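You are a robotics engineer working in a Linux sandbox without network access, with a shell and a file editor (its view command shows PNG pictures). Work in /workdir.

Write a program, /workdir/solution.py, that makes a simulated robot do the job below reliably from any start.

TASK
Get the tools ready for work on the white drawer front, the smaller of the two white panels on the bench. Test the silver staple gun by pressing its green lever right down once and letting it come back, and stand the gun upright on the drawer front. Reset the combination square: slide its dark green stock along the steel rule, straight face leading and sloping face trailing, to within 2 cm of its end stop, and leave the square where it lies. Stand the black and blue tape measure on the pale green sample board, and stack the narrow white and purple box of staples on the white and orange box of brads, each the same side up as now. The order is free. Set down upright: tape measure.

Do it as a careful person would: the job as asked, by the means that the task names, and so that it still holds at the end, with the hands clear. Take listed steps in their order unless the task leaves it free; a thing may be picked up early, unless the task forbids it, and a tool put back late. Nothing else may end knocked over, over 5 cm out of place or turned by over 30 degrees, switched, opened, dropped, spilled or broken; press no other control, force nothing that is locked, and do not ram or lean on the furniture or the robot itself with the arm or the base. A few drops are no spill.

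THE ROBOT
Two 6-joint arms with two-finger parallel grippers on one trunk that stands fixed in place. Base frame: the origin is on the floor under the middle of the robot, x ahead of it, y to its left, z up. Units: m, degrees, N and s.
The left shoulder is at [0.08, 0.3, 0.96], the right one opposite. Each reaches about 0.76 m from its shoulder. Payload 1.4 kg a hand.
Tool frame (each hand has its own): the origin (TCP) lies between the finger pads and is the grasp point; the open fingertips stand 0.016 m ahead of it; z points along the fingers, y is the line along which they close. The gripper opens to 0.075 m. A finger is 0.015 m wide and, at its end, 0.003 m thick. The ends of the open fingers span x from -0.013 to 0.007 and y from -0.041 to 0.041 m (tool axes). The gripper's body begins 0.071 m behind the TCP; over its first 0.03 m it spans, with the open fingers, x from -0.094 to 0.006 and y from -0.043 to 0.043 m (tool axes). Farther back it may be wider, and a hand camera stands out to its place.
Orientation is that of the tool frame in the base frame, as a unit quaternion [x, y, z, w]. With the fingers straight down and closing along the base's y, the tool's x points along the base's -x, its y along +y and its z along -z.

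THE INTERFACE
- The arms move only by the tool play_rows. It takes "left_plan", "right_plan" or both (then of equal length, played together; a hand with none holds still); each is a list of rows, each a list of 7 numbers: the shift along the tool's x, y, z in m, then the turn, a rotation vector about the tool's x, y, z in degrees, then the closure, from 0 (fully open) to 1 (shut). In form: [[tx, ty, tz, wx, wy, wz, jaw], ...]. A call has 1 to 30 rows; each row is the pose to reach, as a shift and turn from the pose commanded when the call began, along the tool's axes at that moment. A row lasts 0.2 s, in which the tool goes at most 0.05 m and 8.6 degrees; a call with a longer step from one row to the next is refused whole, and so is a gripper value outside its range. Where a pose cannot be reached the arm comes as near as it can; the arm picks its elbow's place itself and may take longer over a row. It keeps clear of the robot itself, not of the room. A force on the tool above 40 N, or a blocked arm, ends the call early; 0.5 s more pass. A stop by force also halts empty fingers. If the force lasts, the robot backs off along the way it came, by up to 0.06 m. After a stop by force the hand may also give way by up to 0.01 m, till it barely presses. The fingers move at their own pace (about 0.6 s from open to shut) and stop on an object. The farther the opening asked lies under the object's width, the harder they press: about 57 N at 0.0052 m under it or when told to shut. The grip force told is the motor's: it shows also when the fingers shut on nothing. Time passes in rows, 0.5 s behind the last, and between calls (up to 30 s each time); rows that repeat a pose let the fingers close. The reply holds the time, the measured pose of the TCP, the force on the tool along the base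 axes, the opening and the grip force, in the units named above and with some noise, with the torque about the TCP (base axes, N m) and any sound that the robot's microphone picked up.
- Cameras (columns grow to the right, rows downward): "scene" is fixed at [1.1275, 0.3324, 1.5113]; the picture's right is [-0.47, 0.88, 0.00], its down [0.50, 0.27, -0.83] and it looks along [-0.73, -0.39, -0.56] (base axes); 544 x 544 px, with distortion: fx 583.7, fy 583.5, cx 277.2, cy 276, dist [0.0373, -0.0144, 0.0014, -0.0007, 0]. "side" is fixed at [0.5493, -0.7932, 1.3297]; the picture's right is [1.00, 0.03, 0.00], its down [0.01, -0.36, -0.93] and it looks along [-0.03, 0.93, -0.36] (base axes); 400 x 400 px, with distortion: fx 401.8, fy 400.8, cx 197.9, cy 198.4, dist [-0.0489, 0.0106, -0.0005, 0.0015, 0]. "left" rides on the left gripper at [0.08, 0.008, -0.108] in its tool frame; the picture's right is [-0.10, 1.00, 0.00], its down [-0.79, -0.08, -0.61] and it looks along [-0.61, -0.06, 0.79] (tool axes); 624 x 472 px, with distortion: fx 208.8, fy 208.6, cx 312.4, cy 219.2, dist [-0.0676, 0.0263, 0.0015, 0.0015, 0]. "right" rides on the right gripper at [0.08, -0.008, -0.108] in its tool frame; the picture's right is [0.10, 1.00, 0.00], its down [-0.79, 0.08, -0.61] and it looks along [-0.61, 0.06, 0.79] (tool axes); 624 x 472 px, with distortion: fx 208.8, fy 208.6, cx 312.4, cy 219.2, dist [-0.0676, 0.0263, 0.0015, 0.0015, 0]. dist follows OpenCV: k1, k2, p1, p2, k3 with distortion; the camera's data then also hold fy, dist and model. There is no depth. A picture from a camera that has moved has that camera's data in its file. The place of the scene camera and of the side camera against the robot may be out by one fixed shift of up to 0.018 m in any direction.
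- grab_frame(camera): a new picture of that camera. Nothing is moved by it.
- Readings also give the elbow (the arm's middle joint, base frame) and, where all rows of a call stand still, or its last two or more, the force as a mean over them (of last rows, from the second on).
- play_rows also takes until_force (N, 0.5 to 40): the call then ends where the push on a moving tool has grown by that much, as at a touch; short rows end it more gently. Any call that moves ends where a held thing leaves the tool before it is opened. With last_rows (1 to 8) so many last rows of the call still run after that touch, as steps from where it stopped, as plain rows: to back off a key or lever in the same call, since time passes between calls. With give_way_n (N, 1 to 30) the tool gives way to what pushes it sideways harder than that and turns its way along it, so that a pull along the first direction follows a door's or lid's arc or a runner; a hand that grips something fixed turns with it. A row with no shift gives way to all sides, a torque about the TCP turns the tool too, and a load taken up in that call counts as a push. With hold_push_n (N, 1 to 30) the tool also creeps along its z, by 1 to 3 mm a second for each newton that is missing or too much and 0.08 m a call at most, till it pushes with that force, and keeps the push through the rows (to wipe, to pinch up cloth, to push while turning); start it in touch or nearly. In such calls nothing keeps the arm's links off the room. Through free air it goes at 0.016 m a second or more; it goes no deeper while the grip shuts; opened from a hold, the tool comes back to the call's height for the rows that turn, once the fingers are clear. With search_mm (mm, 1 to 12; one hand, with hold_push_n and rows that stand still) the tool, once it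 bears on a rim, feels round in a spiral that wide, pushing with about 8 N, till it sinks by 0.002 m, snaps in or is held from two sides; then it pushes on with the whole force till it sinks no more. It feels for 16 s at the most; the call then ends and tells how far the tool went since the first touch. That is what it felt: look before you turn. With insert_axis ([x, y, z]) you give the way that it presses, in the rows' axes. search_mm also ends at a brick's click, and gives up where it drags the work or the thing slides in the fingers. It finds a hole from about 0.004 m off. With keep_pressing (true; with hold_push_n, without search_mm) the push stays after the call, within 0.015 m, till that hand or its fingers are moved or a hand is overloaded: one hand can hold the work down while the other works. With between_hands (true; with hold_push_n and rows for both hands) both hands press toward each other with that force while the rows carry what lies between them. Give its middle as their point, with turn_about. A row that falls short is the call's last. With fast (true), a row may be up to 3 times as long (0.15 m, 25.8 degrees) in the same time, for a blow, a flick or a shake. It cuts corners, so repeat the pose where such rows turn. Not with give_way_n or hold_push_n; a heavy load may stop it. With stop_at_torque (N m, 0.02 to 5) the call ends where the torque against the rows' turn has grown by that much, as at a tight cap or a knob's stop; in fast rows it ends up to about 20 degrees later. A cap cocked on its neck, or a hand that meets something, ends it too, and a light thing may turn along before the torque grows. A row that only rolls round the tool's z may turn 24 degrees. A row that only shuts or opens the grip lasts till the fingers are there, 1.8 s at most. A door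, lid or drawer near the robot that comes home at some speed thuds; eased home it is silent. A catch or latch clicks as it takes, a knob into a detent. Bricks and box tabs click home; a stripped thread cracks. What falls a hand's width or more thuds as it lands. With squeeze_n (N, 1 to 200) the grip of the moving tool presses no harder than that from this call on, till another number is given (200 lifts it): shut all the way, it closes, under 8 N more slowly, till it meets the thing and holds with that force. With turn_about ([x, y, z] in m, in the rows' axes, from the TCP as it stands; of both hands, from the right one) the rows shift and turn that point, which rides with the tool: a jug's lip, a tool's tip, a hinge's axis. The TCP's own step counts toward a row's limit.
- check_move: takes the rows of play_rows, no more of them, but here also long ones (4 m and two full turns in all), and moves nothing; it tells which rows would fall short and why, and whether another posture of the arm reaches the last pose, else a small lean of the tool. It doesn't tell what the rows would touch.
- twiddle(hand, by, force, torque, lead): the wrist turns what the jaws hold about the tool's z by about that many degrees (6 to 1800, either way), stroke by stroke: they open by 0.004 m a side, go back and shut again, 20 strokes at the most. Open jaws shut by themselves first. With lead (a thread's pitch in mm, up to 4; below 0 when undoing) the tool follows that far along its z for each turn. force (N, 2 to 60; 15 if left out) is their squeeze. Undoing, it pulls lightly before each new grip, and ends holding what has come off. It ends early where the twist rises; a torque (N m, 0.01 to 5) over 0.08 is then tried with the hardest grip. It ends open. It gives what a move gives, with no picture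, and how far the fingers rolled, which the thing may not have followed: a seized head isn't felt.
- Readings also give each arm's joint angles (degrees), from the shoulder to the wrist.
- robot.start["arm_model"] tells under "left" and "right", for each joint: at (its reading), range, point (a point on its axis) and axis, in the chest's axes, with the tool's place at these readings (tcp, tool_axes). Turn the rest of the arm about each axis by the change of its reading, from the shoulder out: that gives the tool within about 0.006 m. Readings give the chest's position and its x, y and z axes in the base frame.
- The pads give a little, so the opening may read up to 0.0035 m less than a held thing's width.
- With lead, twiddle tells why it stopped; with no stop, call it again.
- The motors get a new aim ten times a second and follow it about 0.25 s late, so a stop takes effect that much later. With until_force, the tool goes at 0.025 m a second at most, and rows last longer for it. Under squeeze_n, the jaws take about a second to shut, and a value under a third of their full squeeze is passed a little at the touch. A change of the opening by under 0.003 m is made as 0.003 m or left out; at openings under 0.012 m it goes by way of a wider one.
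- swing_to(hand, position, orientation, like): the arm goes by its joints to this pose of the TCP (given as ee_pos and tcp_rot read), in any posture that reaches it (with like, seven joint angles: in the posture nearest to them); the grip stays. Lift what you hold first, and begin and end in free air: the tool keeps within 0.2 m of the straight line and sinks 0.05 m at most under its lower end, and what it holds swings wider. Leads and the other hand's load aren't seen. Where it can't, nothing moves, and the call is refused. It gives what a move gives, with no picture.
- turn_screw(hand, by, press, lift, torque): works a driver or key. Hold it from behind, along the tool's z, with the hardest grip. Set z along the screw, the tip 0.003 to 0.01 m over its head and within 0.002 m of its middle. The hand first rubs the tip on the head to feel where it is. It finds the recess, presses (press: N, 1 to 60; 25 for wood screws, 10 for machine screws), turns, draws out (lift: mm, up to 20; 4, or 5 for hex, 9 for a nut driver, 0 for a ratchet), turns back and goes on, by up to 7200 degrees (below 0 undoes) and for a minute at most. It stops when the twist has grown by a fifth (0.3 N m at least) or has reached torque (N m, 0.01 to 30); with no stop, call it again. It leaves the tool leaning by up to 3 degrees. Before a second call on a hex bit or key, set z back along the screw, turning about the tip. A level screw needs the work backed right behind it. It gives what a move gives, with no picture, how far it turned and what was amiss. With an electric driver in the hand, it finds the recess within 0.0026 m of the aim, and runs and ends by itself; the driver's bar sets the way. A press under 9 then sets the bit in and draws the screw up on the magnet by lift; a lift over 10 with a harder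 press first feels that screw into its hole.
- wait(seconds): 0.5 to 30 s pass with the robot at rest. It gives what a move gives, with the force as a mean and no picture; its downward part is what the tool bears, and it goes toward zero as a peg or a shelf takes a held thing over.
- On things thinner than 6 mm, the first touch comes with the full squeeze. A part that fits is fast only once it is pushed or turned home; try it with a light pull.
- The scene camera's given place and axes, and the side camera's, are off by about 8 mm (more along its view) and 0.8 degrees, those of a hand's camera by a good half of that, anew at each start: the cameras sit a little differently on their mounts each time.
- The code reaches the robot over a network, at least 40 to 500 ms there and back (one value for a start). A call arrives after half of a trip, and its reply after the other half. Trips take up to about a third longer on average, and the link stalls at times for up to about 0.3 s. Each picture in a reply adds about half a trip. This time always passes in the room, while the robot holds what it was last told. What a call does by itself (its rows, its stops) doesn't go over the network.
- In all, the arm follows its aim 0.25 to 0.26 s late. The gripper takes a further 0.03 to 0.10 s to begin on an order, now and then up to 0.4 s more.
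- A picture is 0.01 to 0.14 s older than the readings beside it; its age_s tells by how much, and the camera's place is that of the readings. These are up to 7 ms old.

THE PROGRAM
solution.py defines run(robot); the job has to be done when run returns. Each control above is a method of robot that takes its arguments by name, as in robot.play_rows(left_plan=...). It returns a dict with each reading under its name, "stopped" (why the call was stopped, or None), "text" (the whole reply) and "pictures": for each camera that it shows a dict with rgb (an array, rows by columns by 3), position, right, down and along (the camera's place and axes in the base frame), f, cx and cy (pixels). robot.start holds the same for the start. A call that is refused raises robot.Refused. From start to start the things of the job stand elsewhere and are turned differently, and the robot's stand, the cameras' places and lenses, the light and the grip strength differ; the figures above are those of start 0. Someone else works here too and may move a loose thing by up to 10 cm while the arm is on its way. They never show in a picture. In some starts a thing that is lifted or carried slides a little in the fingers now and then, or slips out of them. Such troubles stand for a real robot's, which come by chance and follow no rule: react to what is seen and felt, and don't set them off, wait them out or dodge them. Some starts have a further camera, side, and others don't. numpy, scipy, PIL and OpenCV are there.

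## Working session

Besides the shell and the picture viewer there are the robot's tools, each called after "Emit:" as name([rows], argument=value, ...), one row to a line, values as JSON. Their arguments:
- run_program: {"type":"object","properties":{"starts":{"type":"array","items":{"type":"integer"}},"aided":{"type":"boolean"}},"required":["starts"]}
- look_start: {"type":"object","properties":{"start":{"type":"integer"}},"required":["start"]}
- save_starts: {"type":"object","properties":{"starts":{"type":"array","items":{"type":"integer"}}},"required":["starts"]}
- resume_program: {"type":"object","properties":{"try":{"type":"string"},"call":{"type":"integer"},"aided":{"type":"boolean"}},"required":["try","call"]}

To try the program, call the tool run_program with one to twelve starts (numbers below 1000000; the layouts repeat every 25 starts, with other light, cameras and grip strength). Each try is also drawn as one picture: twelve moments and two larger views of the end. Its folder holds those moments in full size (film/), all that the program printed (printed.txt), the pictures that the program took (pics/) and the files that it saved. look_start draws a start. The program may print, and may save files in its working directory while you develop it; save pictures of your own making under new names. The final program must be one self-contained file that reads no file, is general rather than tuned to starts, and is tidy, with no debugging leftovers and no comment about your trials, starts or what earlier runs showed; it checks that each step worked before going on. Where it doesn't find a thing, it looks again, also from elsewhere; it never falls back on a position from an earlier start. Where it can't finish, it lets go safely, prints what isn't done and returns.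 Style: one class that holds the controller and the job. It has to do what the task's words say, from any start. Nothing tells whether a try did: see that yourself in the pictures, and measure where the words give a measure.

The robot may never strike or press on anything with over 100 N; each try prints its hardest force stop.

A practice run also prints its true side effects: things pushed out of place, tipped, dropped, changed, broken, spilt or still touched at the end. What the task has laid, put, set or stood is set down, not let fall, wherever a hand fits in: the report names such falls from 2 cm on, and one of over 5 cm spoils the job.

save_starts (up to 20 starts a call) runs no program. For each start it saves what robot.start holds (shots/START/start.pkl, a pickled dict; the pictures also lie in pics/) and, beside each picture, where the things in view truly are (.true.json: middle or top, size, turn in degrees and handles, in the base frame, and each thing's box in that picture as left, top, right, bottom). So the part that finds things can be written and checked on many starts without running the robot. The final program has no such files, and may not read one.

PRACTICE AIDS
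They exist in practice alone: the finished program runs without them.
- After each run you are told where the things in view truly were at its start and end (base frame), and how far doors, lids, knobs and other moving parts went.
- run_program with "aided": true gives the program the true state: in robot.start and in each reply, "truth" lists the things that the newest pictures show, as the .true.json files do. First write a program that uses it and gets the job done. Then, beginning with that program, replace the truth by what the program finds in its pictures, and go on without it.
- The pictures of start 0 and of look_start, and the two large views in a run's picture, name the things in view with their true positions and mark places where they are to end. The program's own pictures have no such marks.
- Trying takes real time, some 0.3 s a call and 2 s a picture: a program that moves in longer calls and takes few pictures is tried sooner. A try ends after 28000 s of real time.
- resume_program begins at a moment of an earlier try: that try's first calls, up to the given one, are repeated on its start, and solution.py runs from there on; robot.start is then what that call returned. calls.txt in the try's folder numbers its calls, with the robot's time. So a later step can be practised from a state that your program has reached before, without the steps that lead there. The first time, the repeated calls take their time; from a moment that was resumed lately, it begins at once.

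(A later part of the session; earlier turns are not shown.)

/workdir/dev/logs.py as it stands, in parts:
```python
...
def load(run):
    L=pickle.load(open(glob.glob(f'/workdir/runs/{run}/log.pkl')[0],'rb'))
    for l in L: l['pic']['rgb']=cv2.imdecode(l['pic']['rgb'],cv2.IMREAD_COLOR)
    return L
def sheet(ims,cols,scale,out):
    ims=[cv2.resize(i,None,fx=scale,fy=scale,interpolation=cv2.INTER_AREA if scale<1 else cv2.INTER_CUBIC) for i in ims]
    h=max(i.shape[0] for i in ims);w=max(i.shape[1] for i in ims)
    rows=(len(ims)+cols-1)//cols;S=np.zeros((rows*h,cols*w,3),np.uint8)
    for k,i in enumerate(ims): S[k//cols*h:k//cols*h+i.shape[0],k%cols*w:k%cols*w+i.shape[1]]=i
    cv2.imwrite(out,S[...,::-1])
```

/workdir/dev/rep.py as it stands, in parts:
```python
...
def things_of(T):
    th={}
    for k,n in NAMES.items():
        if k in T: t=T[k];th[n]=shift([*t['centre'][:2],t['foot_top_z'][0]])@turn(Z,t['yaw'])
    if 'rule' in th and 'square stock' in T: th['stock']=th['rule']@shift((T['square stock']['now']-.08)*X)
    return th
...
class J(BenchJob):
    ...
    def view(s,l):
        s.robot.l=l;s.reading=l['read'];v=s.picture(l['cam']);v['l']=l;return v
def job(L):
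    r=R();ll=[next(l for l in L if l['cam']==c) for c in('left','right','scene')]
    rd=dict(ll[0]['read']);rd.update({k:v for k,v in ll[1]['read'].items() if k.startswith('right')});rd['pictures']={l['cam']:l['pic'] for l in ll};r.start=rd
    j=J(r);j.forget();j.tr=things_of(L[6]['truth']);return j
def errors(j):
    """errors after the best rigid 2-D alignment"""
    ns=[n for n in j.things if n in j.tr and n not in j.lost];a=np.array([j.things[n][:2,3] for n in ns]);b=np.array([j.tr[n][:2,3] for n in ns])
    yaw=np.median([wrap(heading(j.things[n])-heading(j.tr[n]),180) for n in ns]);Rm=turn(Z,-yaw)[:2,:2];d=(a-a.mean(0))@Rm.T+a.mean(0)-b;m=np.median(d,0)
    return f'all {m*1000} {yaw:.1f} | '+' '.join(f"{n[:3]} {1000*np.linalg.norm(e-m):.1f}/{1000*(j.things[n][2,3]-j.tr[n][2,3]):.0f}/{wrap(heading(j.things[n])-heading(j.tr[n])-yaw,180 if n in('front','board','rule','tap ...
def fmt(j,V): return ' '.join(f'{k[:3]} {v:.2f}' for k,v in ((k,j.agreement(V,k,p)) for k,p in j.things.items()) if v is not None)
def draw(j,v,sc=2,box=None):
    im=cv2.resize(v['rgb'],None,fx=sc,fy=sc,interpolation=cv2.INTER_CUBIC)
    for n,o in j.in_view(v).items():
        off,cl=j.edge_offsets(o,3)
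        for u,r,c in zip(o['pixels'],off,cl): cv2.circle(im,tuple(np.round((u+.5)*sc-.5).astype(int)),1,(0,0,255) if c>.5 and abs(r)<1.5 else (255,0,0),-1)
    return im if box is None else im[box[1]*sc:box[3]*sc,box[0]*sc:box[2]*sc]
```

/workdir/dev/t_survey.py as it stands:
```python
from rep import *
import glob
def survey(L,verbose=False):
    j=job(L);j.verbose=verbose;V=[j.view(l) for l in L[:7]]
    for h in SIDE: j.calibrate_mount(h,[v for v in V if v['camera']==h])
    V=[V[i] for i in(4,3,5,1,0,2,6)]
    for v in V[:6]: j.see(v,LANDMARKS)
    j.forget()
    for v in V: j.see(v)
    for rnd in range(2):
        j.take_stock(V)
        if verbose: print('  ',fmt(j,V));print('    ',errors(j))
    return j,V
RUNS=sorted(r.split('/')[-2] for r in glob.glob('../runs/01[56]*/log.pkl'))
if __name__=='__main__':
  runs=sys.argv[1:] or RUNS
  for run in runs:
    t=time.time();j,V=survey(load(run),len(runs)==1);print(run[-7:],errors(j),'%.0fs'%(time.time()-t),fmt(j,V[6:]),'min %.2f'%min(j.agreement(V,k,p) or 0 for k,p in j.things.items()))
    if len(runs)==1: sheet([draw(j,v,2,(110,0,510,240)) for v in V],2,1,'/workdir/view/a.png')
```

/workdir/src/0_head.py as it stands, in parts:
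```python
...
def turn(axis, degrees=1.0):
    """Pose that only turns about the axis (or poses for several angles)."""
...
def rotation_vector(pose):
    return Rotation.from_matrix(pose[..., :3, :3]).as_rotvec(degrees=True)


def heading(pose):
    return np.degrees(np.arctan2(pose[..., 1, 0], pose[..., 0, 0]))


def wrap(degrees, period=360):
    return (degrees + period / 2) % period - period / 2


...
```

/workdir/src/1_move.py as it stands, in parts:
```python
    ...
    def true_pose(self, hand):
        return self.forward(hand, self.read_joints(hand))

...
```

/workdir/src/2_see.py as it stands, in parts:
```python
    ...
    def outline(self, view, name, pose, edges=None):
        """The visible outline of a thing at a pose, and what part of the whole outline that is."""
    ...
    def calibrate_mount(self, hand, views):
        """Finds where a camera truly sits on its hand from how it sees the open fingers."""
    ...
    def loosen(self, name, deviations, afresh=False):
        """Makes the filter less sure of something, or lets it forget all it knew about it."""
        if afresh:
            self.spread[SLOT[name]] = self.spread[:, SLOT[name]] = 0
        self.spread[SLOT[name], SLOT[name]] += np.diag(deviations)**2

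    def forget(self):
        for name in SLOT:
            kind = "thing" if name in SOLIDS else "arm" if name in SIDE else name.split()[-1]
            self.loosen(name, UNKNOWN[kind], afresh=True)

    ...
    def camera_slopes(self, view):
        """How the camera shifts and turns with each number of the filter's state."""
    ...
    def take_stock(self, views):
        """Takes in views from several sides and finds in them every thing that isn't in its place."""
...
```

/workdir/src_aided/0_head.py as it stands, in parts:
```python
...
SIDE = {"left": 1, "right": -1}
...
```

View /workdir/view/a.png

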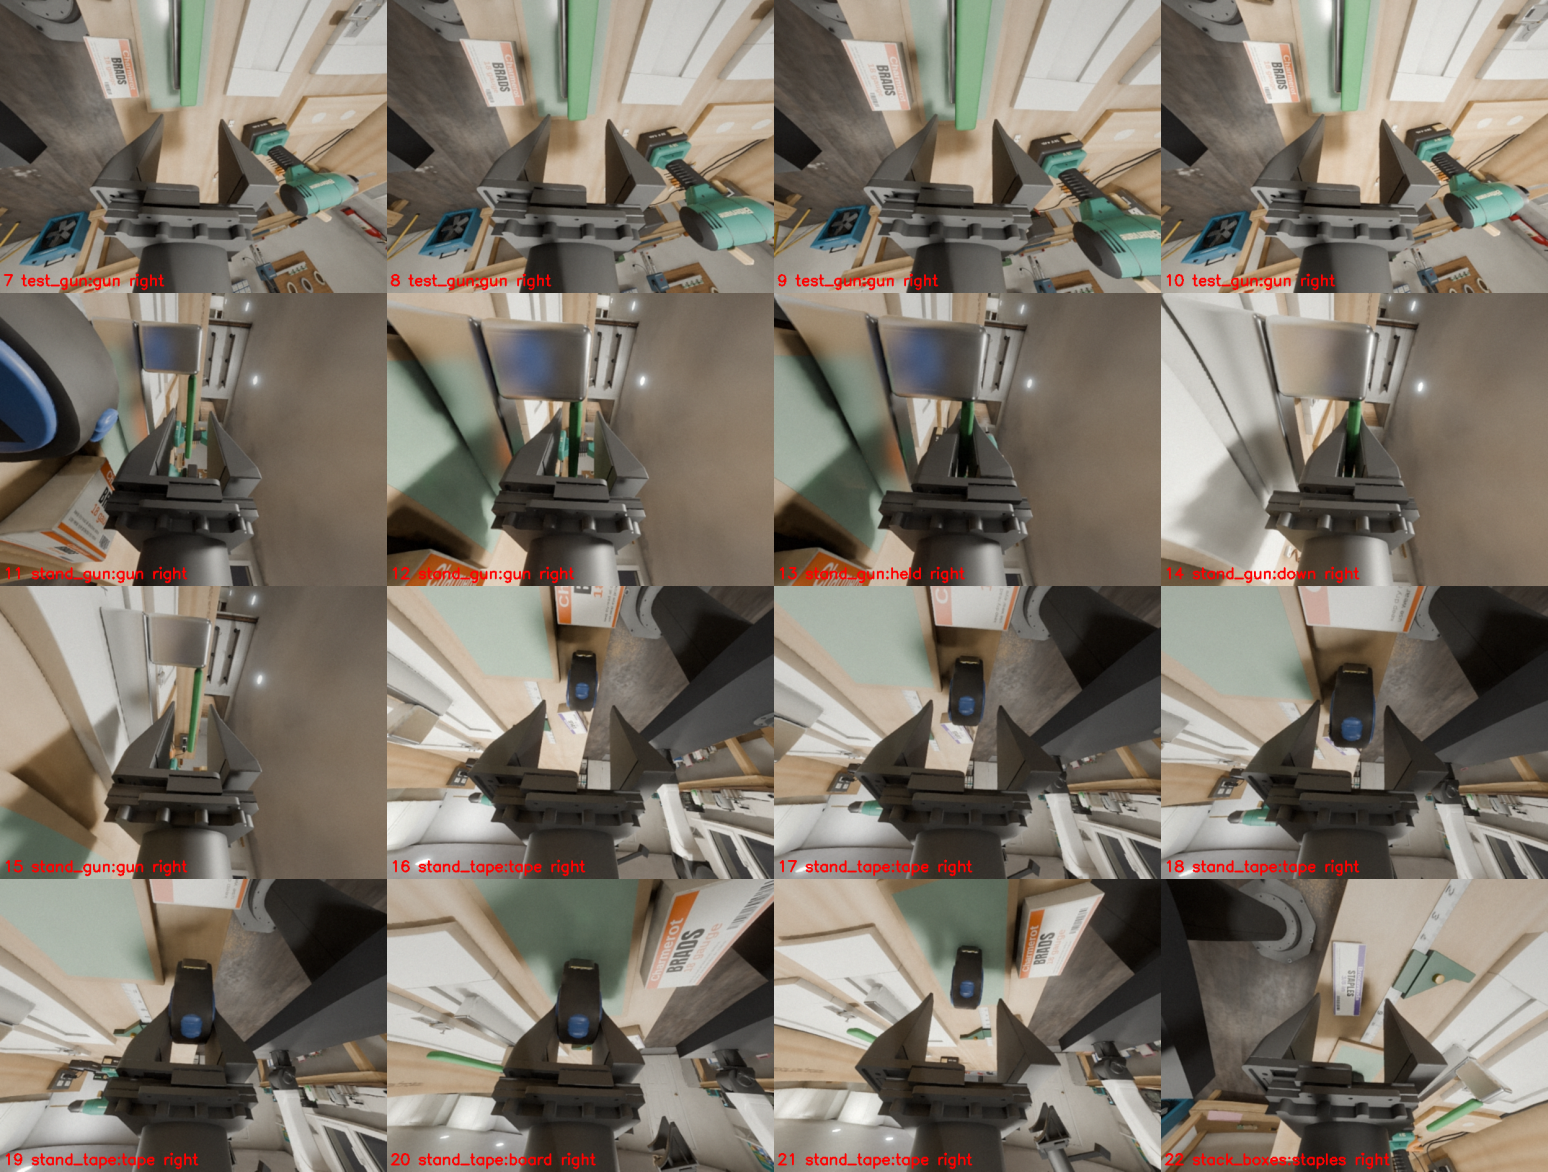

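```bash
cd /workdir/dev; cat > t_close.py <<'E'
from t_survey import *
import os,copy
def cached(run):
    L=load(run);f=f'/tmp/sv_{run}.pkl'
    j=job(L)
    keys=('stand','offset','mount','things','lost','spread')
    if not os.path.exists(f):
        j=job(L);V=[j.view(l) for l in L[:6]]
        for h in SIDE: j.calibrate_mount(h,[v for v in V if v['camera']==h])
        V=[V[i] for i in(4,3,5,1,0,2)]
        for v in V: j.see(v,LANDMARKS)
        j.forget()
        for v in V: j.see(v)
        for rnd in range(2): j.take_stock(V)
        pickle.dump({k:getattr(j,k) for k in keys},open(f,'wb'))
    for k,v in pickle.load(open(f,'rb')).items(): setattr(j,k,v)
    return L,j
def replay(run,show=()):
    L,j=cached(run);ims=[]
    last=dict(j.tr);print(run,errors(j))
    for i,l in list(enumerate(L))[7:]:
        if l['cam']=='scene' or l['tag']=='failed': continue
        tr=things_of(l['truth']);held=[h[0] for h in l['held'].values() if h]
        for n in held: j.things.pop(n,None)
        for n in tr:
            if n in held: continue
            if n not in j.things or np.linalg.norm((tr[n]-last[n])[:3,3])>0.012:
                j.things[n]=j.things['board']@np.linalg.inv(tr['board'])@tr[n] if abs(wrap(heading(j.things['board'])-heading(tr['board'])))<90 else j.things['board']@turn(Z,180)@np.linalg.inv(tr['board'])@tr[n]
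                j.loosen(n,[.005,.005,.0003,.1,.1,3],True);last[n]=tr[n];j.lost.discard(n)
        j.tr=tr;v=j.view(l);h=l['cam'];tg=l['tag'].split(':')[1];tg=tg if tg in j.things else 'board'
        rel=lambda:np.linalg.inv(j.things[tg])@j.true_pose(h)
        a=rel();t=time.time();j.see(v);b=rel();sl=j.camera_slopes(v);sl[SLOT[tg]][:3,:3]-=np.eye(3);sd=np.sqrt(np.diag(sl.T@j.spread@sl))*[1000,1000,1000,1,1,1]
        print(f"{i:2d} {l['tag'][:20]:20s} step {(b-a)[:3,3]*1000} {rotation_vector(b@np.linalg.inv(a))} at {b[:3,3]*1000} sd {sd} | {fmt(j,[v])} {j.lost or ''} {time.time()-t:.1f}s")
        if i in show: ims.append(draw(j,v,1))
        j.lost.clear()
    print(errors(j))
    if ims: sheet(ims,3,0.85,'/workdir/view/a.png')
if __name__=='__main__': replay(sys.argv[1],[int(a) for a in sys.argv[2:]])
E
python3 t_close.py 016_start1 7 9 11 12 15 18 20 26 31
```

```text
016_start1 all [-7.1  3.1] 0.8 | gun 2.5/-0/0.1 sta 0.9/0/-0.2 sto 1.0/0/-0.1 fro 1.0/-0/-0.1 bra 0.5/0/0.1 tap 0.4/0/0.5 boa 0.6/0/-0.1 rul 0.4/-0/0.1 lost 
 7 test_gun:gun         step [ 1.9  1.  -4.4] [-0.6 -0.3  0.2] at [ 83.4  -9.3 151.8] sd [0.4 0.9 0.5 0.2 0.1 0.5] | gun 0.99 fro 1.00 bra 1.00 boa 1.00  0.1s
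 8 test_gun:gun         step [ 0.2  0.1 -0.9] [ 0.  0. -0.] at [ 82.4  -2.9 118.3] sd [0.3 0.7 0.4 0.2 0.1 0.5] | gun 1.00 fro 1.00 bra 1.00 boa 1.00  0.1s
 9 test_gun:gun         step [ 0.1 -0.1 -0. ] [ 0.1  0.  -0. ] at [ 81.8  -1.2 101.2] sd [0.2 0.6 0.4 0.2 0.1 0.5] | gun 1.00 fro 1.00 bra 1.00 boa 1.00  0.1s
10 test_gun:gun         step [-1.1  0.5 -0.4] [-0.  -0.   0.5] at [ 80.4  -6.5 138.9] sd [0.3 0.9 0.5 0.2 0.1 0.5] | gun 0.90 fro 1.00 bra 1.00 boa 1.00  0.1s
11 stand_gun:gun        step [0.2 1.1 2.2] [ 0.   0.6 -0.1] at [ -6.7 -41.8  94.6] sd [0.9 1.6 0.4 0.1 0.1 0.6] | gun 0.87  0.1s
12 stand_gun:gun        step [ 0.5 -0.6  0.1] [-0.  -0.   0.2] at [-11.9  18.1  96.5] sd [1.  1.2 0.3 0.1 0.1 0.5] | gun 0.70  0.1s
13 stand_gun:held       step [-0.1  0.  -0.2] [-0.1  0.1  0.1] at [-45.8  17.9 105. ] sd [1.1 0.9 0.5 0.1 0.1 0.5] | fro 0.46 boa 0.49  0.1s
14 stand_gun:down       step [0.1 0.  0.1] [ 0.  -0.  -0.1] at [-105.1  197.3  104.7] sd [1.8 1.4 0.7 0.2 0.2 0.6] |   0.1s
15 stand_gun:gun        step [-3.5 -7.7 -1.3] [-0.1  0.   0.9] at [ -8.  -52.1  88.7] sd [3.1 1.9 0.6 0.1 0.2 0.4] | gun 1.00  0.1s
16 stand_tape:tape      step [-1.   0.4  0.5] [0.3 0.5 0.2] at [27.2  2.3 99. ] sd [1.1 0.7 0.6 0.1 0.1 0.4] | sta 0.90 fro 0.98 bra 1.00 tap 0.65 boa 1.00 rul 0.80  0.1s
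17 stand_tape:tape      step [ 0.4 -0.3  0. ] [0.1 0.  0. ] at [16.7  0.6 68.7] sd [1.  0.5 0.5 0.1 0.1 0.4] | sta 0.88 fro 0.99 tap 0.54 boa 1.00 rul 0.81  0.1s
18 stand_tape:tape      step [ 0.6 -0.4 -0.1] [ 0.  -0.1  0. ] at [ 4.1 -0.3 36.1] sd [0.9 0.4 0.4 0.1 0.1 0.4] | sta 0.79 fro 0.94 tap 0.48 boa 1.00 rul 0.89  0.1s
19 stand_tape:tape      step [-0.   0.  -1.1] [-0.1 -0.1  0. ] at [ -91.1 -101.9   56.5] sd [0.3 0.9 0.4 0.1 0.1 0.4] | sta 0.15 fro 0.97 boa 1.00 rul 0.99 {'staples'} 0.1s
20 stand_tape:board     step [-2.2  1.3  0.1] [0.2 0.3 0.2] at [ 2.4 -1.2 59.6] sd [0.8 0.6 0.2 0.1 0.1 0.4] | sta 0.86 fro 0.79 bra 0.94 boa 0.91 gun 0.93  0.1s
21 stand_tape:tape      step [ 3.8 -0.6  0.2] [ 0.   0.1 -1.8] at [29.4 -0.5 87.2] sd [1.1 0.5 0.4 0.1 0.1 0.4] | sto 0.93 fro 1.00 bra 0.97 boa 1.00 rul 0.83 gun 0.63 tap 0.51  0.1s
22 stack_boxes:staples  step [ 5.4 -0.5 -1.2] [-0.3 -0.8 -0.1] at [ 7.4  2.6 81. ] sd [0.4 0.5 0.6 0.1 0.1 0.4] | sta 1.00 sto 0.88 boa 0.70 rul 0.84 tap 0.00 {'tape'} 0.1s
23 stack_boxes:staples  step [ 0.1  0.1 -0.3] [-0.1 -0.1 -0. ] at [ 5.1  2.9 49.2] sd [0.4 0.4 0.4 0.1 0.1 0.4] | sta 1.00 sto 0.80 rul 0.82  0.1s
24 stack_boxes:staples  step [-0.  -0.2  0.1] [-0.1 -0.  -0. ] at [ 0.7  3.2 16.9] sd [0.5 0.3 0.3 0.1 0.1 0.4] | sta 0.92 sto 0.76 rul 0.79  0.1s
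25 stack_boxes:staples  step [-0.9 -1.2 -0.4] [-0.  -0.1  0.1] at [-222.6  -88.    64.4] sd [2.  1.2 0.7 0.1 0.1 0.4] | sto 0.81 rul 0.82 gun 0.93  0.1s
26 stack_boxes:brads    step [ 0.8 -1.8 -0.4] [ 0.1  0.  -0.1] at [-1.3 -1.6 62.5] sd [0.6 0.6 0.6 0.1 0.1 0.4] | bra 0.70 boa 0.79 tap 0.13 {'tape'} 0.1s
27 stack_boxes:staples  step [-1.2  0.  -0.7] [ 0.2 -0.  -0.7] at [ 7.5 -0.  69.4] sd [0.5 0.5 0.5 0.1 0.1 0.4] | bra 0.92 boa 0.84 tap 0.11 sta 1.00 {'tape'} 0.1s
28 reset_square:rule    step [0.3 1.5 1.5] [ 0.2  0.  -0.1] at [138.7   4.3  54.3] sd [1.3 0.7 0.6 0.1 0.1 0.4] | sto 0.98 fro 1.00 boa 1.00 rul 0.85 tap 0.56  0.1s
29 reset_square:rule    step [-1.1 -0.8 -0.2] [-0.1  0.   0.1] at [133.3   1.5  24.5] sd [1.3 0.7 0.6 0.1 0.1 0.4] | sto 0.86 fro 1.00 boa 0.99 rul 0.88 tap 0.54  0.1s
30 reset_square:stock   step [ 0.8 -1.7 -2. ] [-0.1 -0.1  0. ] at [-3.2 -1.2 51.3] sd [0.4 0.8 0.5 0.1 0.1 0.4] | sto 0.84 fro 1.00 rul 1.00  0.1s
31 reset_square:stock   step [1.  0.6 0.5] [ 0.  -0.1 -0. ] at [-5.  -3.1 24.3] sd [0.4 0.9 0.4 0.1 0.1 0.4] | sto 0.78 fro 0.97 rul 1.00  0.1s
32 reset_square:stock   step [2.3 0.7 0.9] [ 0.1 -0.4 -0.2] at [-6.7  0.7 25.3] sd [0.5 0.8 0.5 0.1 0.1 0.4] | sto 0.77 fro 0.98 rul 0.97 gun 0.97  0.1s
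33 reset_square:stock   step [-3.6  0.1 -0.1] [-0.1  0.3  0.5] at [-2.6 -3.9 57.2] sd [0.4 0.8 0.6 0.1 0.1 0.4] | sto 0.83 fro 0.87 rul 0.97 gun 0.60  0.1s
34 reset_square:stock   step [-0.2 -0.9  0.3] [-0.  -0.   0.2] at [207.8  -0.   59.1] sd [1.6 0.9 0.6 0.1 0.1 0.4] | sto 0.99 fro 1.00 boa 1.00 rul 0.97 tap 0.56  0.1s
all [-6.4  1.8] 0.4 | sto 0.1/0/-0.3 fro 2.5/-0/-0.0 bra 0.8/0/0.2 boa 0.5/-0/-0.0 rul 2.5/-0/-0.0 gun 3.6/0/0.1 tap 5.8/0/0.0 sta 0.1/0/0.5 lost 
```

View /workdir/view/a.png

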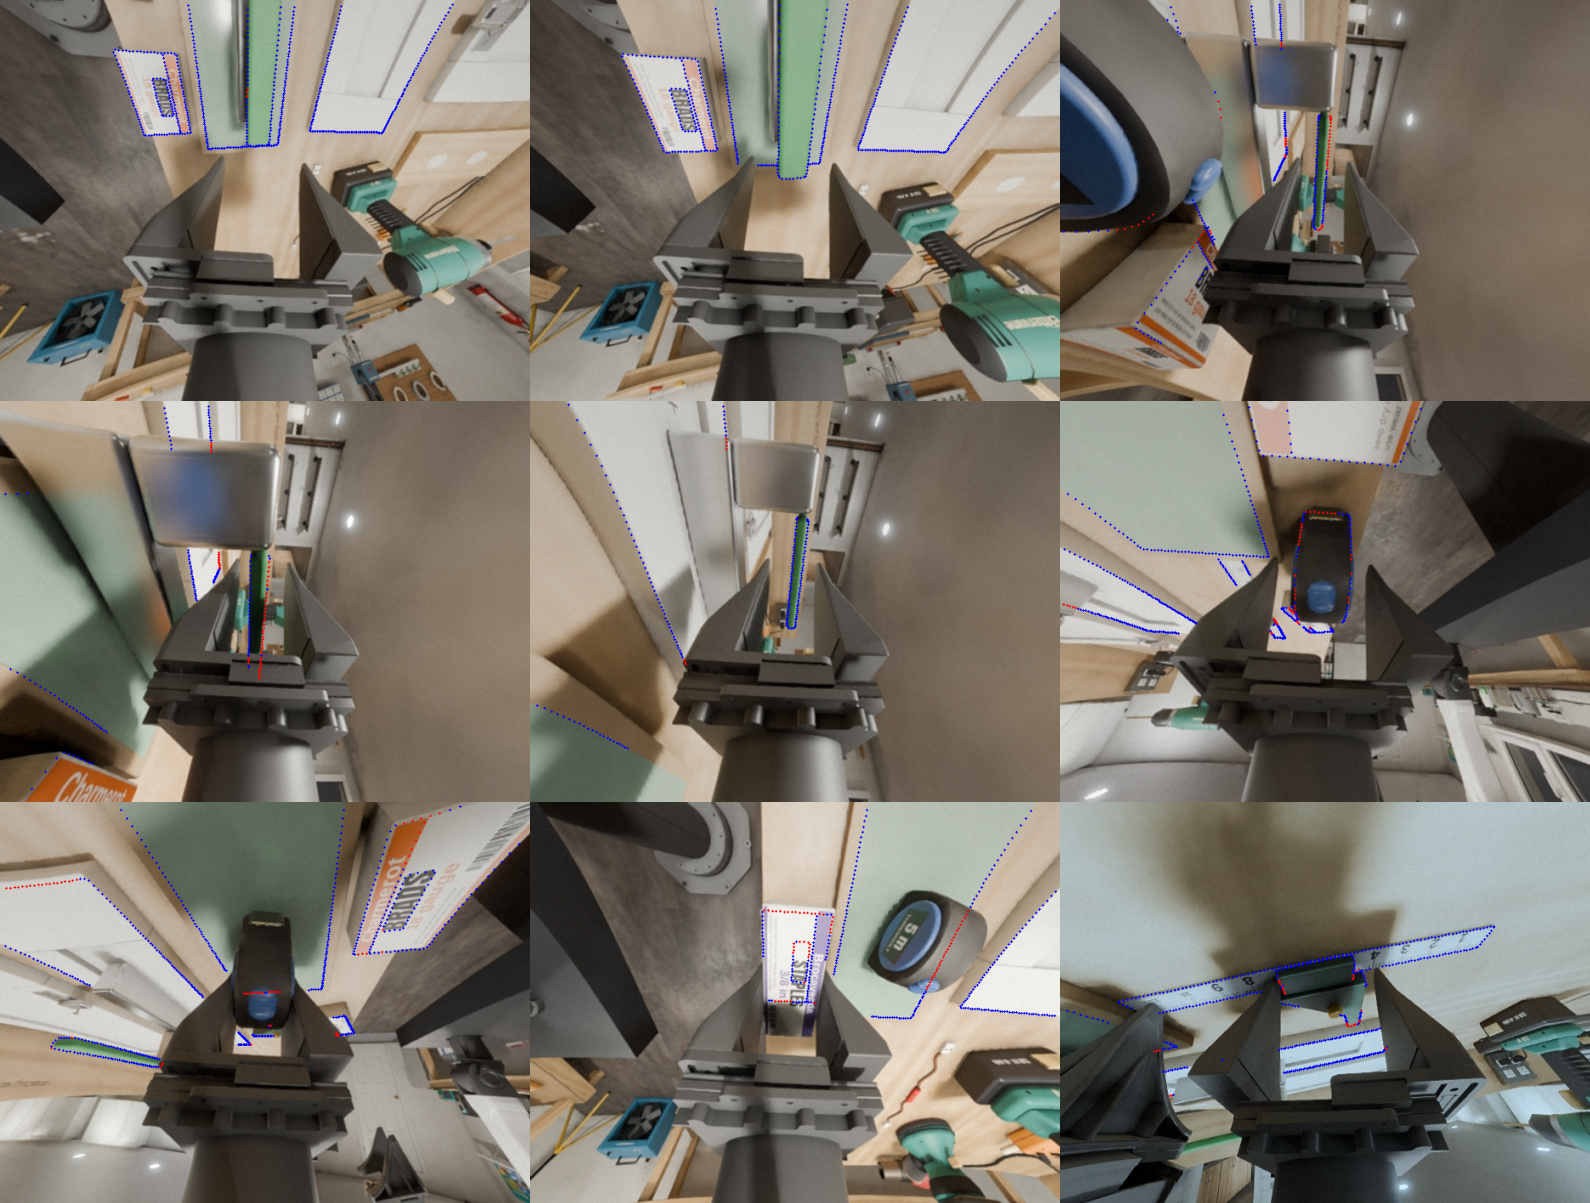

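```bash
cd /workdir/dev; (for r in 015_start0 015_start7 016_start2 016_start3 016_start5 016_start8; do python3 t_close.py $r > /tmp/c_$r.txt 2>&1; done) & (for r in 016_start9 016_start13 016_start15 016_start18 016_start19 016_start20; do python3 t_close.py $r > /tmp/c_$r.txt 2>&1; done); wait; grep -h "stand_gun\|^01" /tmp/c_*.txt | grep -v "held\|down" | cut -c1-200
```

```text
015_start0 all [-0.3 -2.1] -0.4 | gun 3.2/-0/0.1 sta 1.0/0/-0.3 sto 0.6/0/-0.1 fro 2.9/-0/0.1 bra 0.1/-0/0.4 tap 0.9/0/-1.3 boa 0.3/0/-0.1 rul 0.6/-0/0.2 lost 
11 stand_gun:gun        step [0.3 1.2 1.2] [-0.   0.5 -0. ] at [ -4.5 -42.8  94.2] sd [0.9 1.6 0.4 0.1 0.1 0.5] | gun 0.92 bra 0.72  0.1s
12 stand_gun:gun        step [-0.9 -0.5 -0.9] [-0.  -0.1  0.1] at [-10.2  14.5  95.1] sd [1.  1.2 0.3 0.1 0.1 0.5] | gun 0.55  0.1s
15 stand_gun:gun        step [ -5.9 -11.9  -0. ] [-0.  -0.   0.6] at [ -8.1 -57.5  83.9] sd [3.2 2.4 0.6 0.1 0.1 0.4] | gun 1.00  0.1s
015_start7 all [-2.2 -3.7] -0.1 | gun 3.2/-0/0.0 sto 1.2/0/0.0 fro 2.7/0/0.3 sta 1.4/0/-0.3 bra 0.4/-0/-0.0 tap 0.9/0/0.5 boa 0.4/-0/-0.3 rul 0.8/-0/-0.1 lost 
016_start13 all [ 1.  -2.1] -0.2 | gun 2.4/-0/-0.0 sta 1.1/0/-0.0 fro 1.6/-0/-0.2 sto 1.2/0/0.0 bra 0.2/-0/0.4 tap 0.8/0/0.5 boa 0.2/0/0.0 rul 1.2/-0/-0.0 lost 
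11 stand_gun:gun        step [0.3 0.4 3.1] [ 0.   0.5 -0. ] at [ -7.8 -42.5  95.2] sd [0.9 1.5 0.4 0.1 0.1 0.5] | gun 0.95 bra 0.83  0.1s
12 stand_gun:gun        step [ 0.4 -0.5  0.9] [0.  0.  0.2] at [-13.   17.4  97.1] sd [0.9 1.1 0.3 0.1 0.1 0.5] | gun 0.92  0.1s
15 stand_gun:gun        step [-3.6 -6.4 -0.1] [-0.   0.1  0.3] at [ -8.9 -49.5  87.2] sd [2.5 1.7 0.6 0.1 0.2 0.4] | gun 1.00  0.1s
016_start15 all [-5.4  3.1] 0.5 | gun 2.0/-0/0.2 sta 0.9/0/0.0 fro 2.1/-0/0.4 sto 1.2/0/-0.6 bra 0.6/-0/-0.1 tap 0.1/0/0.3 boa 0.2/0/-0.1 rul 0.6/-0/-0.0 lost 
11 stand_gun:gun        step [-0.1  0.7  0.1] [-0.1  0.6  0. ] at [-16.9 -42.   87.2] sd [1.  1.6 0.4 0.1 0.1 0.6] | gun 0.99 tap 0.52  0.1s
12 stand_gun:gun        step [ 0.5  1.7 -0.1] [-0.1  0.1 -0.3] at [-20.6  19.1  90.1] sd [1.1 1.2 0.4 0.2 0.1 0.6] | gun 0.75  0.1s
15 stand_gun:gun        step [-4.3 -5.8 -0.8] [-0.1  0.  -0.3] at [-16.8 -47.7  85.5] sd [3.1 3.4 0.7 0.1 0.1 0.5] | gun 1.00  0.1s
016_start18 all [-2.7 -0.8] -0.1 | gun 3.1/-0/0.4 fro 2.4/-0/-0.0 sta 0.8/0/0.2 sto 2.3/-0/-0.7 bra 0.6/-0/0.1 tap 1.3/0/-1.2 boa 1.0/0/-0.0 rul 0.5/-0/0.0 lost 
11 stand_gun:gun        step [-0.5  0.   1.8] [ 0.1  0.6 -0.4] at [-10.7 -38.   86. ] sd [1.  1.6 0.5 0.2 0.1 0.6] | gun 0.79 bra 0.63  0.1s
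12 stand_gun:gun        step [ 0.1  1.7 -0.2] [-0.1  0.   0.4] at [-14.4  23.3  87.6] sd [1.1 1.1 0.3 0.1 0.1 0.5] | gun 0.73  0.1s
15 stand_gun:gun        step [ 3.1 -0.6 -2. ] [-0.2 -0.   0.5] at [ -7.8 -37.7  83.6] sd [2.5 2.1 0.6 0.1 0.1 0.5] | gun 0.93  0.1s
016_start19 all [-0.4 -5. ] -0.4 | gun 3.3/-0/-0.1 fro 2.5/0/0.3 sta 1.6/0/-0.1 sto 1.0/0/-0.4 bra 0.7/-0/0.3 tap 0.7/0/-0.3 boa 0.8/-0/0.1 rul 0.8/-0/0.2 lost 
11 stand_gun:gun        step [ 1.8 -0.5  2.1] [-0.   0.2 -0.1] at [ -4.9 -37.3  85.4] sd [0.8 1.6 0.4 0.1 0.1 0.5] | gun 0.95 bra 0.61  0.1s
12 stand_gun:gun        step [-1.8  1.5 -0.3] [-0.2 -0.1  0.1] at [-18.3  19.8  84.3] sd [1.  1.2 0.4 0.1 0.1 0.5] | gun 0.64 boa 1.00  0.1s
15 stand_gun:gun        step [ 2.1 -1.4 -1.7] [-0.3 -0.   0. ] at [ -5.1 -38.8  86. ] sd [2.8 2.9 0.6 0.1 0.1 0.5] | gun 0.99  0.1s
016_start2 all [ 3.3 -1.2] 0.1 | gun 2.7/-0/0.3 sta 1.1/-0/-0.0 sto 1.1/0/-0.2 fro 2.0/-0/-0.1 bra 0.2/-0/0.1 tap 0.3/0/0.7 boa 0.5/0/-0.0 rul 1.0/-0/0.0 lost 
11 stand_gun:gun        step [2.1 1.5 1.9] [ 0.1  0.3 -0.1] at [ -8.9 -48.8 102.6] sd [1.  1.6 0.4 0.1 0.1 0.5] | gun 0.91 bra 0.83  0.1s
12 stand_gun:gun        step [-0.9 -0.4 -0.1] [-0.1  0.2  0.2] at [-12.4  10.7 104.8] sd [1.  1.2 0.3 0.1 0.1 0.5] | gun 0.85  0.1s
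15 stand_gun:gun        step [-0.1  2.6 -1. ] [-0.1 -0.1 -2.9] at [ -3.9 -53.   88.6] sd [3.1 2.9 0.6 0.1 0.1 0.5] | gun 0.89  0.1s
016_start20 all [-2.6  0.9] 0.2 | gun 3.8/-0/-0.1 sta 1.1/0/0.6 sto 1.6/0/-0.5 fro 2.7/-0/0.0 bra 0.1/0/0.2 tap 0.9/0/1.0 boa 0.4/-0/-0.1 rul 0.7/-0/-0.0 lost 
11 stand_gun:gun        step [-0.   0.2  0.6] [-0.1  0.6  0.2] at [ -4.3 -40.   89.6] sd [0.9 1.6 0.4 0.1 0.1 0.5] | gun 0.93 bra 0.75  0.1s
12 stand_gun:gun        step [-0.5 -0.2  0.2] [-0.1  0.  -0.1] at [-15.9  18.2  91.7] sd [1.  1.2 0.3 0.1 0.1 0.5] | gun 0.61 boa 1.00  0.1s
15 stand_gun:gun        step [-1.3  0.1 -2. ] [-0.2 -0.1 -2. ] at [ -7.5 -41.4  83.4] sd [3.2 2.5 0.6 0.1 0.1 0.4] | gun 0.98  0.1s
016_start3 all [-2.9  4.2] 0.4 | gun 4.0/-0/-0.2 sta 1.5/-0/-0.1 fro 3.6/0/0.2 sto 1.0/0/-0.5 bra 0.4/0/0.3 tap 0.5/-0/0.1 boa 0.4/0/-0.1 rul 1.3/-0/0.1 lost 
11 stand_gun:gun        step [-0.4  0.7  1. ] [ 0.   0.2 -0.1] at [ -7.5 -42.6  92.8] sd [0.9 1.5 0.4 0.1 0.1 0.5] | gun 0.91 bra 0.80  0.1s
12 stand_gun:gun        step [ 0.1  0.1 -0.1] [-0.1  0.1  0. ] at [-15.1  16.8  95.6] sd [1.  1.1 0.3 0.1 0.1 0.5] | gun 0.59  0.1s
15 stand_gun:gun        step [-1.9 -7.  -0.3] [-0.1 -0.1  0.7] at [-12.5 -45.3  84.1] sd [2.9 3.5 0.6 0.1 0.1 0.5] | gun 0.98  0.1s
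016_start5 all [-1.8 -2.6] -0.3 | gun 2.9/-0/0.1 sta 0.8/0/-0.0 sto 1.0/0/-0.2 fro 2.2/0/-0.2 bra 0.1/-0/0.3 tap 0.8/0/-0.5 boa 0.3/0/0.0 rul 0.5/-0/0.2 lost 
11 stand_gun:gun        step [-1.3 -1.2  0.7] [ 0.   0.8 -0.2] at [ -3.4 -31.8  78.9] sd [0.9 1.5 0.4 0.1 0.1 0.5] | gun 0.80  0.1s
12 stand_gun:gun        step [ 0.6  0.1 12.9] [-0.1 -0.1  0. ] at [ -9.1 -39.7  95.3] sd [6.1 6.5 0.5 0.1 0.1 0.5] | gun 0.00 fro 0.70 boa 0.27 {'gun', 'board'} 0.2s
016_start8 all [-2.   6.3] 1.0 | gun 3.2/0/0.4 sta 0.9/0/0.2 sto 0.9/0/-0.3 fro 2.7/-0/-0.1 bra 0.5/-0/0.6 tap 1.1/-0/-0.0 boa 0.7/-0/-0.0 rul 0.8/-0/0.0 lost 
11 stand_gun:gun        step [ 0.6 -2.5  3.9] [0.1 0.5 0. ] at [ -6.6 -60.  112.3] sd [0.9 1.7 0.5 0.1 0.1 0.5] | gun 0.90 bra 0.52 boa 1.00  0.1s
12 stand_gun:gun        step [-0.1 -4.  -2.3] [-0.   0.  -0.4] at [ -7.3 -20.6 113.5] sd [2.6 2.  0.4 0.1 0.1 0.5] | gun 0.87  0.1s
016_start9 all [2.1 1. ] 0.4 | gun 3.6/-0/-0.1 sta 0.7/0/0.2 fro 2.3/0/0.1 sto 2.4/0/-0.5 bra 0.2/0/0.2 tap 0.9/-0/-0.1 boa 0.4/0/-0.1 rul 0.6/-0/0.1 lost 
11 stand_gun:gun        step [0.5 0.1 1.2] [0.2 0.2 0.5] at [ -4.8 -51.  103.6] sd [0.8 1.7 0.4 0.1 0.1 0.5] | gun 0.91 bra 0.85  0.1s
12 stand_gun:gun        step [-0.8 -0.6  0.9] [-0.   0.  -0.3] at [-17.8   5.  105.8] sd [1.  1.3 0.3 0.1 0.1 0.5] | gun 0.85  0.1s
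15 stand_gun:gun        step [-3.9 -5.8 -1.1] [-0.2  0.1 -0.1] at [ -7.8 -58.6  88.5] sd [3.2 2.  0.6 0.1 0.2 0.4] | gun 1.00  0.1s
```

```bash
cd /workdir/dev; for f in /tmp/c_*.txt; do echo $f; grep -h "^ 7\|^ 8\|{" $f | sed 's/sd \[[^]]*\]//' | cut -c1-200; done | cut -c1-190 | head -150
```

```text
/tmp/c_015_start0.txt
 7 test_gun:gun         step [ 2.1  1.8 -3.2] [-0.3 -0.2  0.1] at [ 82.5  -9.9 152.7]  | gun 0.99 fro 1.00 bra 1.00 boa 1.00  0.1s
 8 test_gun:gun         step [ 0.1  0.  -1.3] [ 0.2 -0.1  0. ] at [ 81.9  -4.7 122.2]  | gun 1.00 fro 1.00 bra 1.00 boa 1.00  0.1s
19 stand_tape:tape      step [-0.1  0.1 -0.6] [-0.1 -0.  -0. ] at [ -90.3 -103.3   57. ]  | sta 0.04 fro 0.98 boa 1.00 rul 1.00 {'staples'} 0.1s
/tmp/c_015_start7.txt
 7 test_gun:gun         step [ 1.5  3.  -2.3] [ 0.2 -0.2  0.2] at [ 82.5 -19.1 155.9]  | gun 1.00 fro 1.00 bra 1.00 boa 0.83  0.1s
 8 test_gun:gun         step [-0.   0.2 -1.1] [ 0.2  0.1 -0.1] at [ 82.5  -9.2 124.6]  | gun 1.00 fro 1.00 bra 1.00 boa 1.00  0.1s
/tmp/c_016_start13.txt
 7 test_gun:gun         step [-0.2  1.4 -4. ] [-0.2 -0.1  0.3] at [ 79.4  -7.7 153.6]  | gun 1.00 fro 1.00 bra 1.00 boa 0.98  0.1s
 8 test_gun:gun         step [ 2.  -0.2 -0.8] [ 0.1 -0.  -0.2] at [ 81.3  -4.1 123.9]  | gun 1.00 fro 1.00 bra 1.00 boa 1.00  0.1s
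25 stack_boxes:staples  step [0.  0.5 0.1] [ 0.   0.  -0.1] at [-246.1  -80.3   64.1]  | fro 1.00 sto 0.07 boa 1.00 rul 0.90 gun 1.00 tap 0.98 {'stock'} 0.1s
/tmp/c_016_start15.txt
 7 test_gun:gun         step [-0.2  0.8 -4.3] [-0.  -0.3  0.6] at [ 75.8 -10.7 148.3]  | gun 1.00 fro 1.00 bra 1.00 boa 1.00  0.1s
 8 test_gun:gun         step [ 1.6  0.2 -0.5] [ 0.2 -0.  -0.2] at [ 77.4  -6.1 121.5]  | gun 1.00 fro 1.00 bra 1.00 boa 1.00  0.1s
13 stand_gun:held       step [-0.6  1.3  0.1] [-0.1 -0.2  0.4] at [-55.5  20.8 105.1]  | fro 0.63 boa 0.12 {'board'} 0.1s
/tmp/c_016_start18.txt
 7 test_gun:gun         step [ 1.2  2.  -3.9] [-0.1 -0.   0.5] at [ 80.5 -10.  146.8]  | gun 1.00 fro 1.00 bra 1.00 boa 1.00  0.1s
 8 test_gun:gun         step [ 0.4  0.2 -1.2] [0.2 0.1 0. ] at [ 80.3  -4.9 117.8]  | gun 1.00 fro 1.00 bra 1.00 boa 1.00  0.2s
25 stack_boxes:staples  step [-0.7 -1.1 -0.4] [-0.  -0.   0.1] at [-260.4  -50.1   66.1]  | fro 1.00 sto 0.65 rul 0.12 {'rule'} 0.1s
/tmp/c_016_start19.txt
 7 test_gun:gun         step [-1.7  1.4 -2.8] [-0.3  0.2  0.1] at [ 74.7 -23.7 148.8]  | gun 1.00 fro 1.00 bra 1.00 boa 0.99  0.1s
 8 test_gun:gun         step [ 1.7  0.1 -0.3] [ 0.   0.1 -0.2] at [ 75.8 -13.5 121.5]  | gun 1.00 fro 1.00 bra 1.00 boa 1.00  0.1s
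18 stand_tape:tape      step [ 0.1  0.2 -0.2] [ 0.1  0.1 -0. ] at [ 2.2  0.  32.6]  | fro 0.67 sta 0.88 bra 0.89 tap 0.90 boa 0.92 rul 0.87 gun 0.00 {'gun'} 0.1s
/tmp/c_016_start2.txt
 7 test_gun:gun         step [ 0.2  1.9 -2.6] [ 0.2 -0.1  0.3] at [ 80.4 -11.7 155.4]  | gun 1.00 fro 1.00 bra 1.00 boa 1.00  0.1s
 8 test_gun:gun         step [ 0.2 -0.  -1.1] [ 0.2 -0.   0. ] at [ 80.1  -5.2 126.2]  | gun 1.00 fro 1.00 bra 1.00 boa 1.00  0.1s
/tmp/c_016_start20.txt
 7 test_gun:gun         step [ 2.2  0.8 -4.3] [-0.5 -0.2  0.2] at [ 79.8 -19.6 149.5]  | gun 1.00 fro 1.00 bra 1.00 boa 1.00  0.1s
 8 test_gun:gun         step [-0.6  0.1 -0.3] [0.1 0.  0. ] at [ 79.2 -10.5 119.6]  | gun 1.00 fro 1.00 bra 1.00 boa 1.00  0.2s
25 stack_boxes:staples  step [0.2 0.1 0.1] [-0. -0. -0.] at [-238.5  -88.2   71.4]  | sto 0.25 fro 0.92 boa 1.00 rul 0.76 gun 0.62 {'stock'} 0.1s
/tmp/c_016_start3.txt
 7 test_gun:gun         step [-0.1  0.8 -5.9] [-0.7 -0.   0.2] at [ 75.4 -20.1 149.9]  | gun 1.00 fro 1.00 bra 1.00 boa 1.00  0.1s
 8 test_gun:gun         step [ 1.9  0.4 -0.1] [ 0.1 -0.  -0.2] at [ 77.7 -11.4 122. ]  | gun 1.00 fro 1.00 bra 1.00 boa 1.00  0.1s
26 stack_boxes:brads    step [-0.2  1.2  1.7] [0.3 0.4 0. ] at [ 1.9 -0.  62. ]  | bra 0.20 boa 0.94 rul 0.76 gun 0.95 tap 0.91 {'brads'} 0.1s
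/tmp/c_016_start5.txt
 7 test_gun:gun         step [ 1.7  1.4 -3. ] [-0.5 -0.3  0.1] at [ 84.6 -10.9 146.1]  | gun 1.00 fro 1.00 bra 1.00 tap 0.37 boa 1.00  0.1s
 8 test_gun:gun         step [-0.1  0.4 -0.5] [ 0.1 -0.   0. ] at [ 84.   -3.5 116.7]  | gun 1.00 bra 1.00 boa 1.00  0.1s
12 stand_gun:gun        step [ 0.6  0.1 12.9] [-0.1 -0.1  0. ] at [ -9.1 -39.7  95.3]  | gun 0.00 fro 0.70 boa 0.27 {'gun', 'board'} 0.2s
18 stand_tape:tape      step [-1.1  1.5 -1.3] [-0.1  0.9  0.1] at [ 22.3   1.3 103.6]  | gun 0.00 sta 0.89 fro 0.63 bra 1.00 tap 0.52 boa 0.51 rul 0.82 {'gun'} 0.2s
19 stand_tape:tape      step [1.4 0.2 0.2] [0. 0. 0.] at [18.7  0.5 72.7]  | gun 0.00 sta 0.91 fro 0.67 bra 1.00 tap 0.71 boa 0.54 rul 0.74 {'front', 'gun'} 0.1s
22 stand_tape:board     step [-3.3 -1.3  0.3] [-0.2  0.3  0.3] at [  3.9 -23.   67.1]  | gun 0.00 sta 1.00 sto 0.91 fro 0.67 bra 0.68 boa 0.92 rul 0.93 {'gun'} 0.1s
23 stand_tape:tape      step [-1.9 -0.3  1.4] [-0.2 -0.1  0.1] at [-11.3  -7.  102.2]  | gun 0.00 sta 0.98 sto 1.00 fro 0.62 bra 0.75 boa 0.90 rul 0.87 tap 0.92 {'gun'} 0.1s
24 stack_boxes:staples  step [-1.2  0.7  0.6] [-0.1  0.   0. ] at [43.3  1.1 62.5]  | gun 0.00 sta 0.98 sto 0.51 fro 0.87 bra 0.90 boa 0.60 rul 0.90 tap 0.89 {'gun'} 0.1s
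25 stack_boxes:staples  step [ 0.9  1.8 -0. ] [ 0.  -0.1 -0.2] at [23.9  3.3 40.7]  | gun 0.00 sta 0.97 fro 0.73 bra 0.69 boa 0.80 rul 0.96 tap 0.89 {'gun'} 0.1s
26 stack_boxes:staples  step [ 0.6 -1.1  0.6] [-0.1 -0.1 -0. ] at [ 0.2  0.3 21.8]  | gun 0.00 sta 0.95 fro 0.62 bra 0.65 boa 0.85 rul 0.97 tap 0.90 {'gun'} 0.1s
27 stack_boxes:staples  step [-0.2 -0.  -0.9] [-0.1 -0.  -0. ] at [-231.   -76.7   73.7]  | gun 0.00 sto 0.66 fro 0.57 bra 0.75 boa 0.67 rul 0.81 tap 0.88 {'gun'} 0.1s
28 stack_boxes:brads    step [ 0.2 -0.1 -2.3] [0.1 0.1 0.3] at [ 2.8 -3.1 61.4]  | gun 0.00 bra 0.45 boa 0.51 tap 0.92 {'gun'} 0.1s
29 stack_boxes:staples  step [-4.2  0.   0.4] [-0.1  0.  -0.4] at [46.5 -0.8 45.3]  | gun 0.00 fro 0.67 bra 0.94 boa 0.65 tap 0.97 sta 0.79 {'gun'} 0.1s
30 reset_square:rule    step [ 4.1 -0.6 -1.8] [-0.  -0.5 -0.5] at [142.7  13.1  55.3]  | gun 0.07 sto 0.85 fro 0.73 boa 0.76 rul 0.89 tap 0.74 {'gun'} 0.1s
36 reset_square:stock   step [-0.  -1.6 -1.1] [-0.  -0.2  0.1] at [232.2  -1.4  42.1]  | gun 0.22 sto 0.92 fro 0.70 boa 0.79 rul 0.90 tap 0.85 {'gun'} 0.1s
/tmp/c_016_start8.txt
 7 test_gun:gun         step [ 3.8 -1.  -5.3] [-0.3 -0.3  0.3] at [ 82.4 -10.1 156.4]  | gun 1.00 fro 1.00 bra 1.00 boa 1.00  0.1s
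 8 test_gun:gun         step [ 0.   0.2 -0.4] [0.2 0.  0.1] at [ 82.1  -4.8 128.1]  | gun 1.00 fro 1.00 bra 1.00 boa 1.00  0.1s
21 stand_tape:tape      step [ 0.3 -0.5 -0.9] [-0.2 -0.   0.1] at [-186.6  -86.7   43.5]  | gun 0.00 sta 0.96 sto 0.74 fro 0.98 bra 0.98 boa 0.01 rul 0.68 {'gun', 'board'} 0.1s
/tmp/c_016_start9.txt
 7 test_gun:gun         step [ 2.5  0.7 -3.7] [-0.1 -0.3 -0. ] at [ 79.2 -12.6 154.7]  | gun 1.00 fro 0.99 bra 1.00 boa 1.00  0.1s
 8 test_gun:gun         step [-0.2 -0.4 -1. ] [ 0.2 -0.  -0. ] at [ 76.9  -7.  123.7]  | gun 1.00 fro 1.00 bra 1.00 boa 1.00  0.1s
23 stack_boxes:staples  step [-2.9  0.4 -0.7] [ 0.   0.1 -0.4] at [-7.3  1.5 52.2]  | sta 0.99 sto 0.90 boa 0.07 rul 0.85 {'board'} 0.1s
```

```bash
cd /workdir/dev; cat > t_tape.py <<'E'
from t_close import *
ims=[]
for run,idx in (('016_start1',(17,18,21,26)),('016_start2',(17,18,21,26)),('016_start9',(17,18,21,27))):
    L,j=cached(run);last=dict(j.tr)
    for i,l in list(enumerate(L))[7:]:
        if l['cam']=='scene' or i>max(idx): continue
        tr=things_of(l['truth']);held=[h[0] for h in l['held'].values() if h]
        for n in held: j.things.pop(n,None)
        for n in tr:
            if n in held: continue
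            if n not in j.things or np.linalg.norm((tr[n]-last[n])[:3,3])>0.012 or n=='tape':
                j.things[n]=j.things['brads']@np.linalg.inv(tr['brads'])@tr[n]
                j.loosen(n,[.003,.003,.0003,.1,.1,1],True);last[n]=tr[n]
        j.lost={'tape'};v=j.view(l);j.see(v);j.lost=set()
        if i in idx:
            o=j.outline(v,'tape',j.things['tape']);c=o['pixels'].mean(0).astype(int).clip(80,390)
            ims.append(draw(j,v,3,(c[0]-75,c[1]-75,c[0]+75,c[1]+75)))
sheet(ims,4,0.85,'/workdir/view/a.png')
E
python3 t_tape.py
```

```text
(no output)
```

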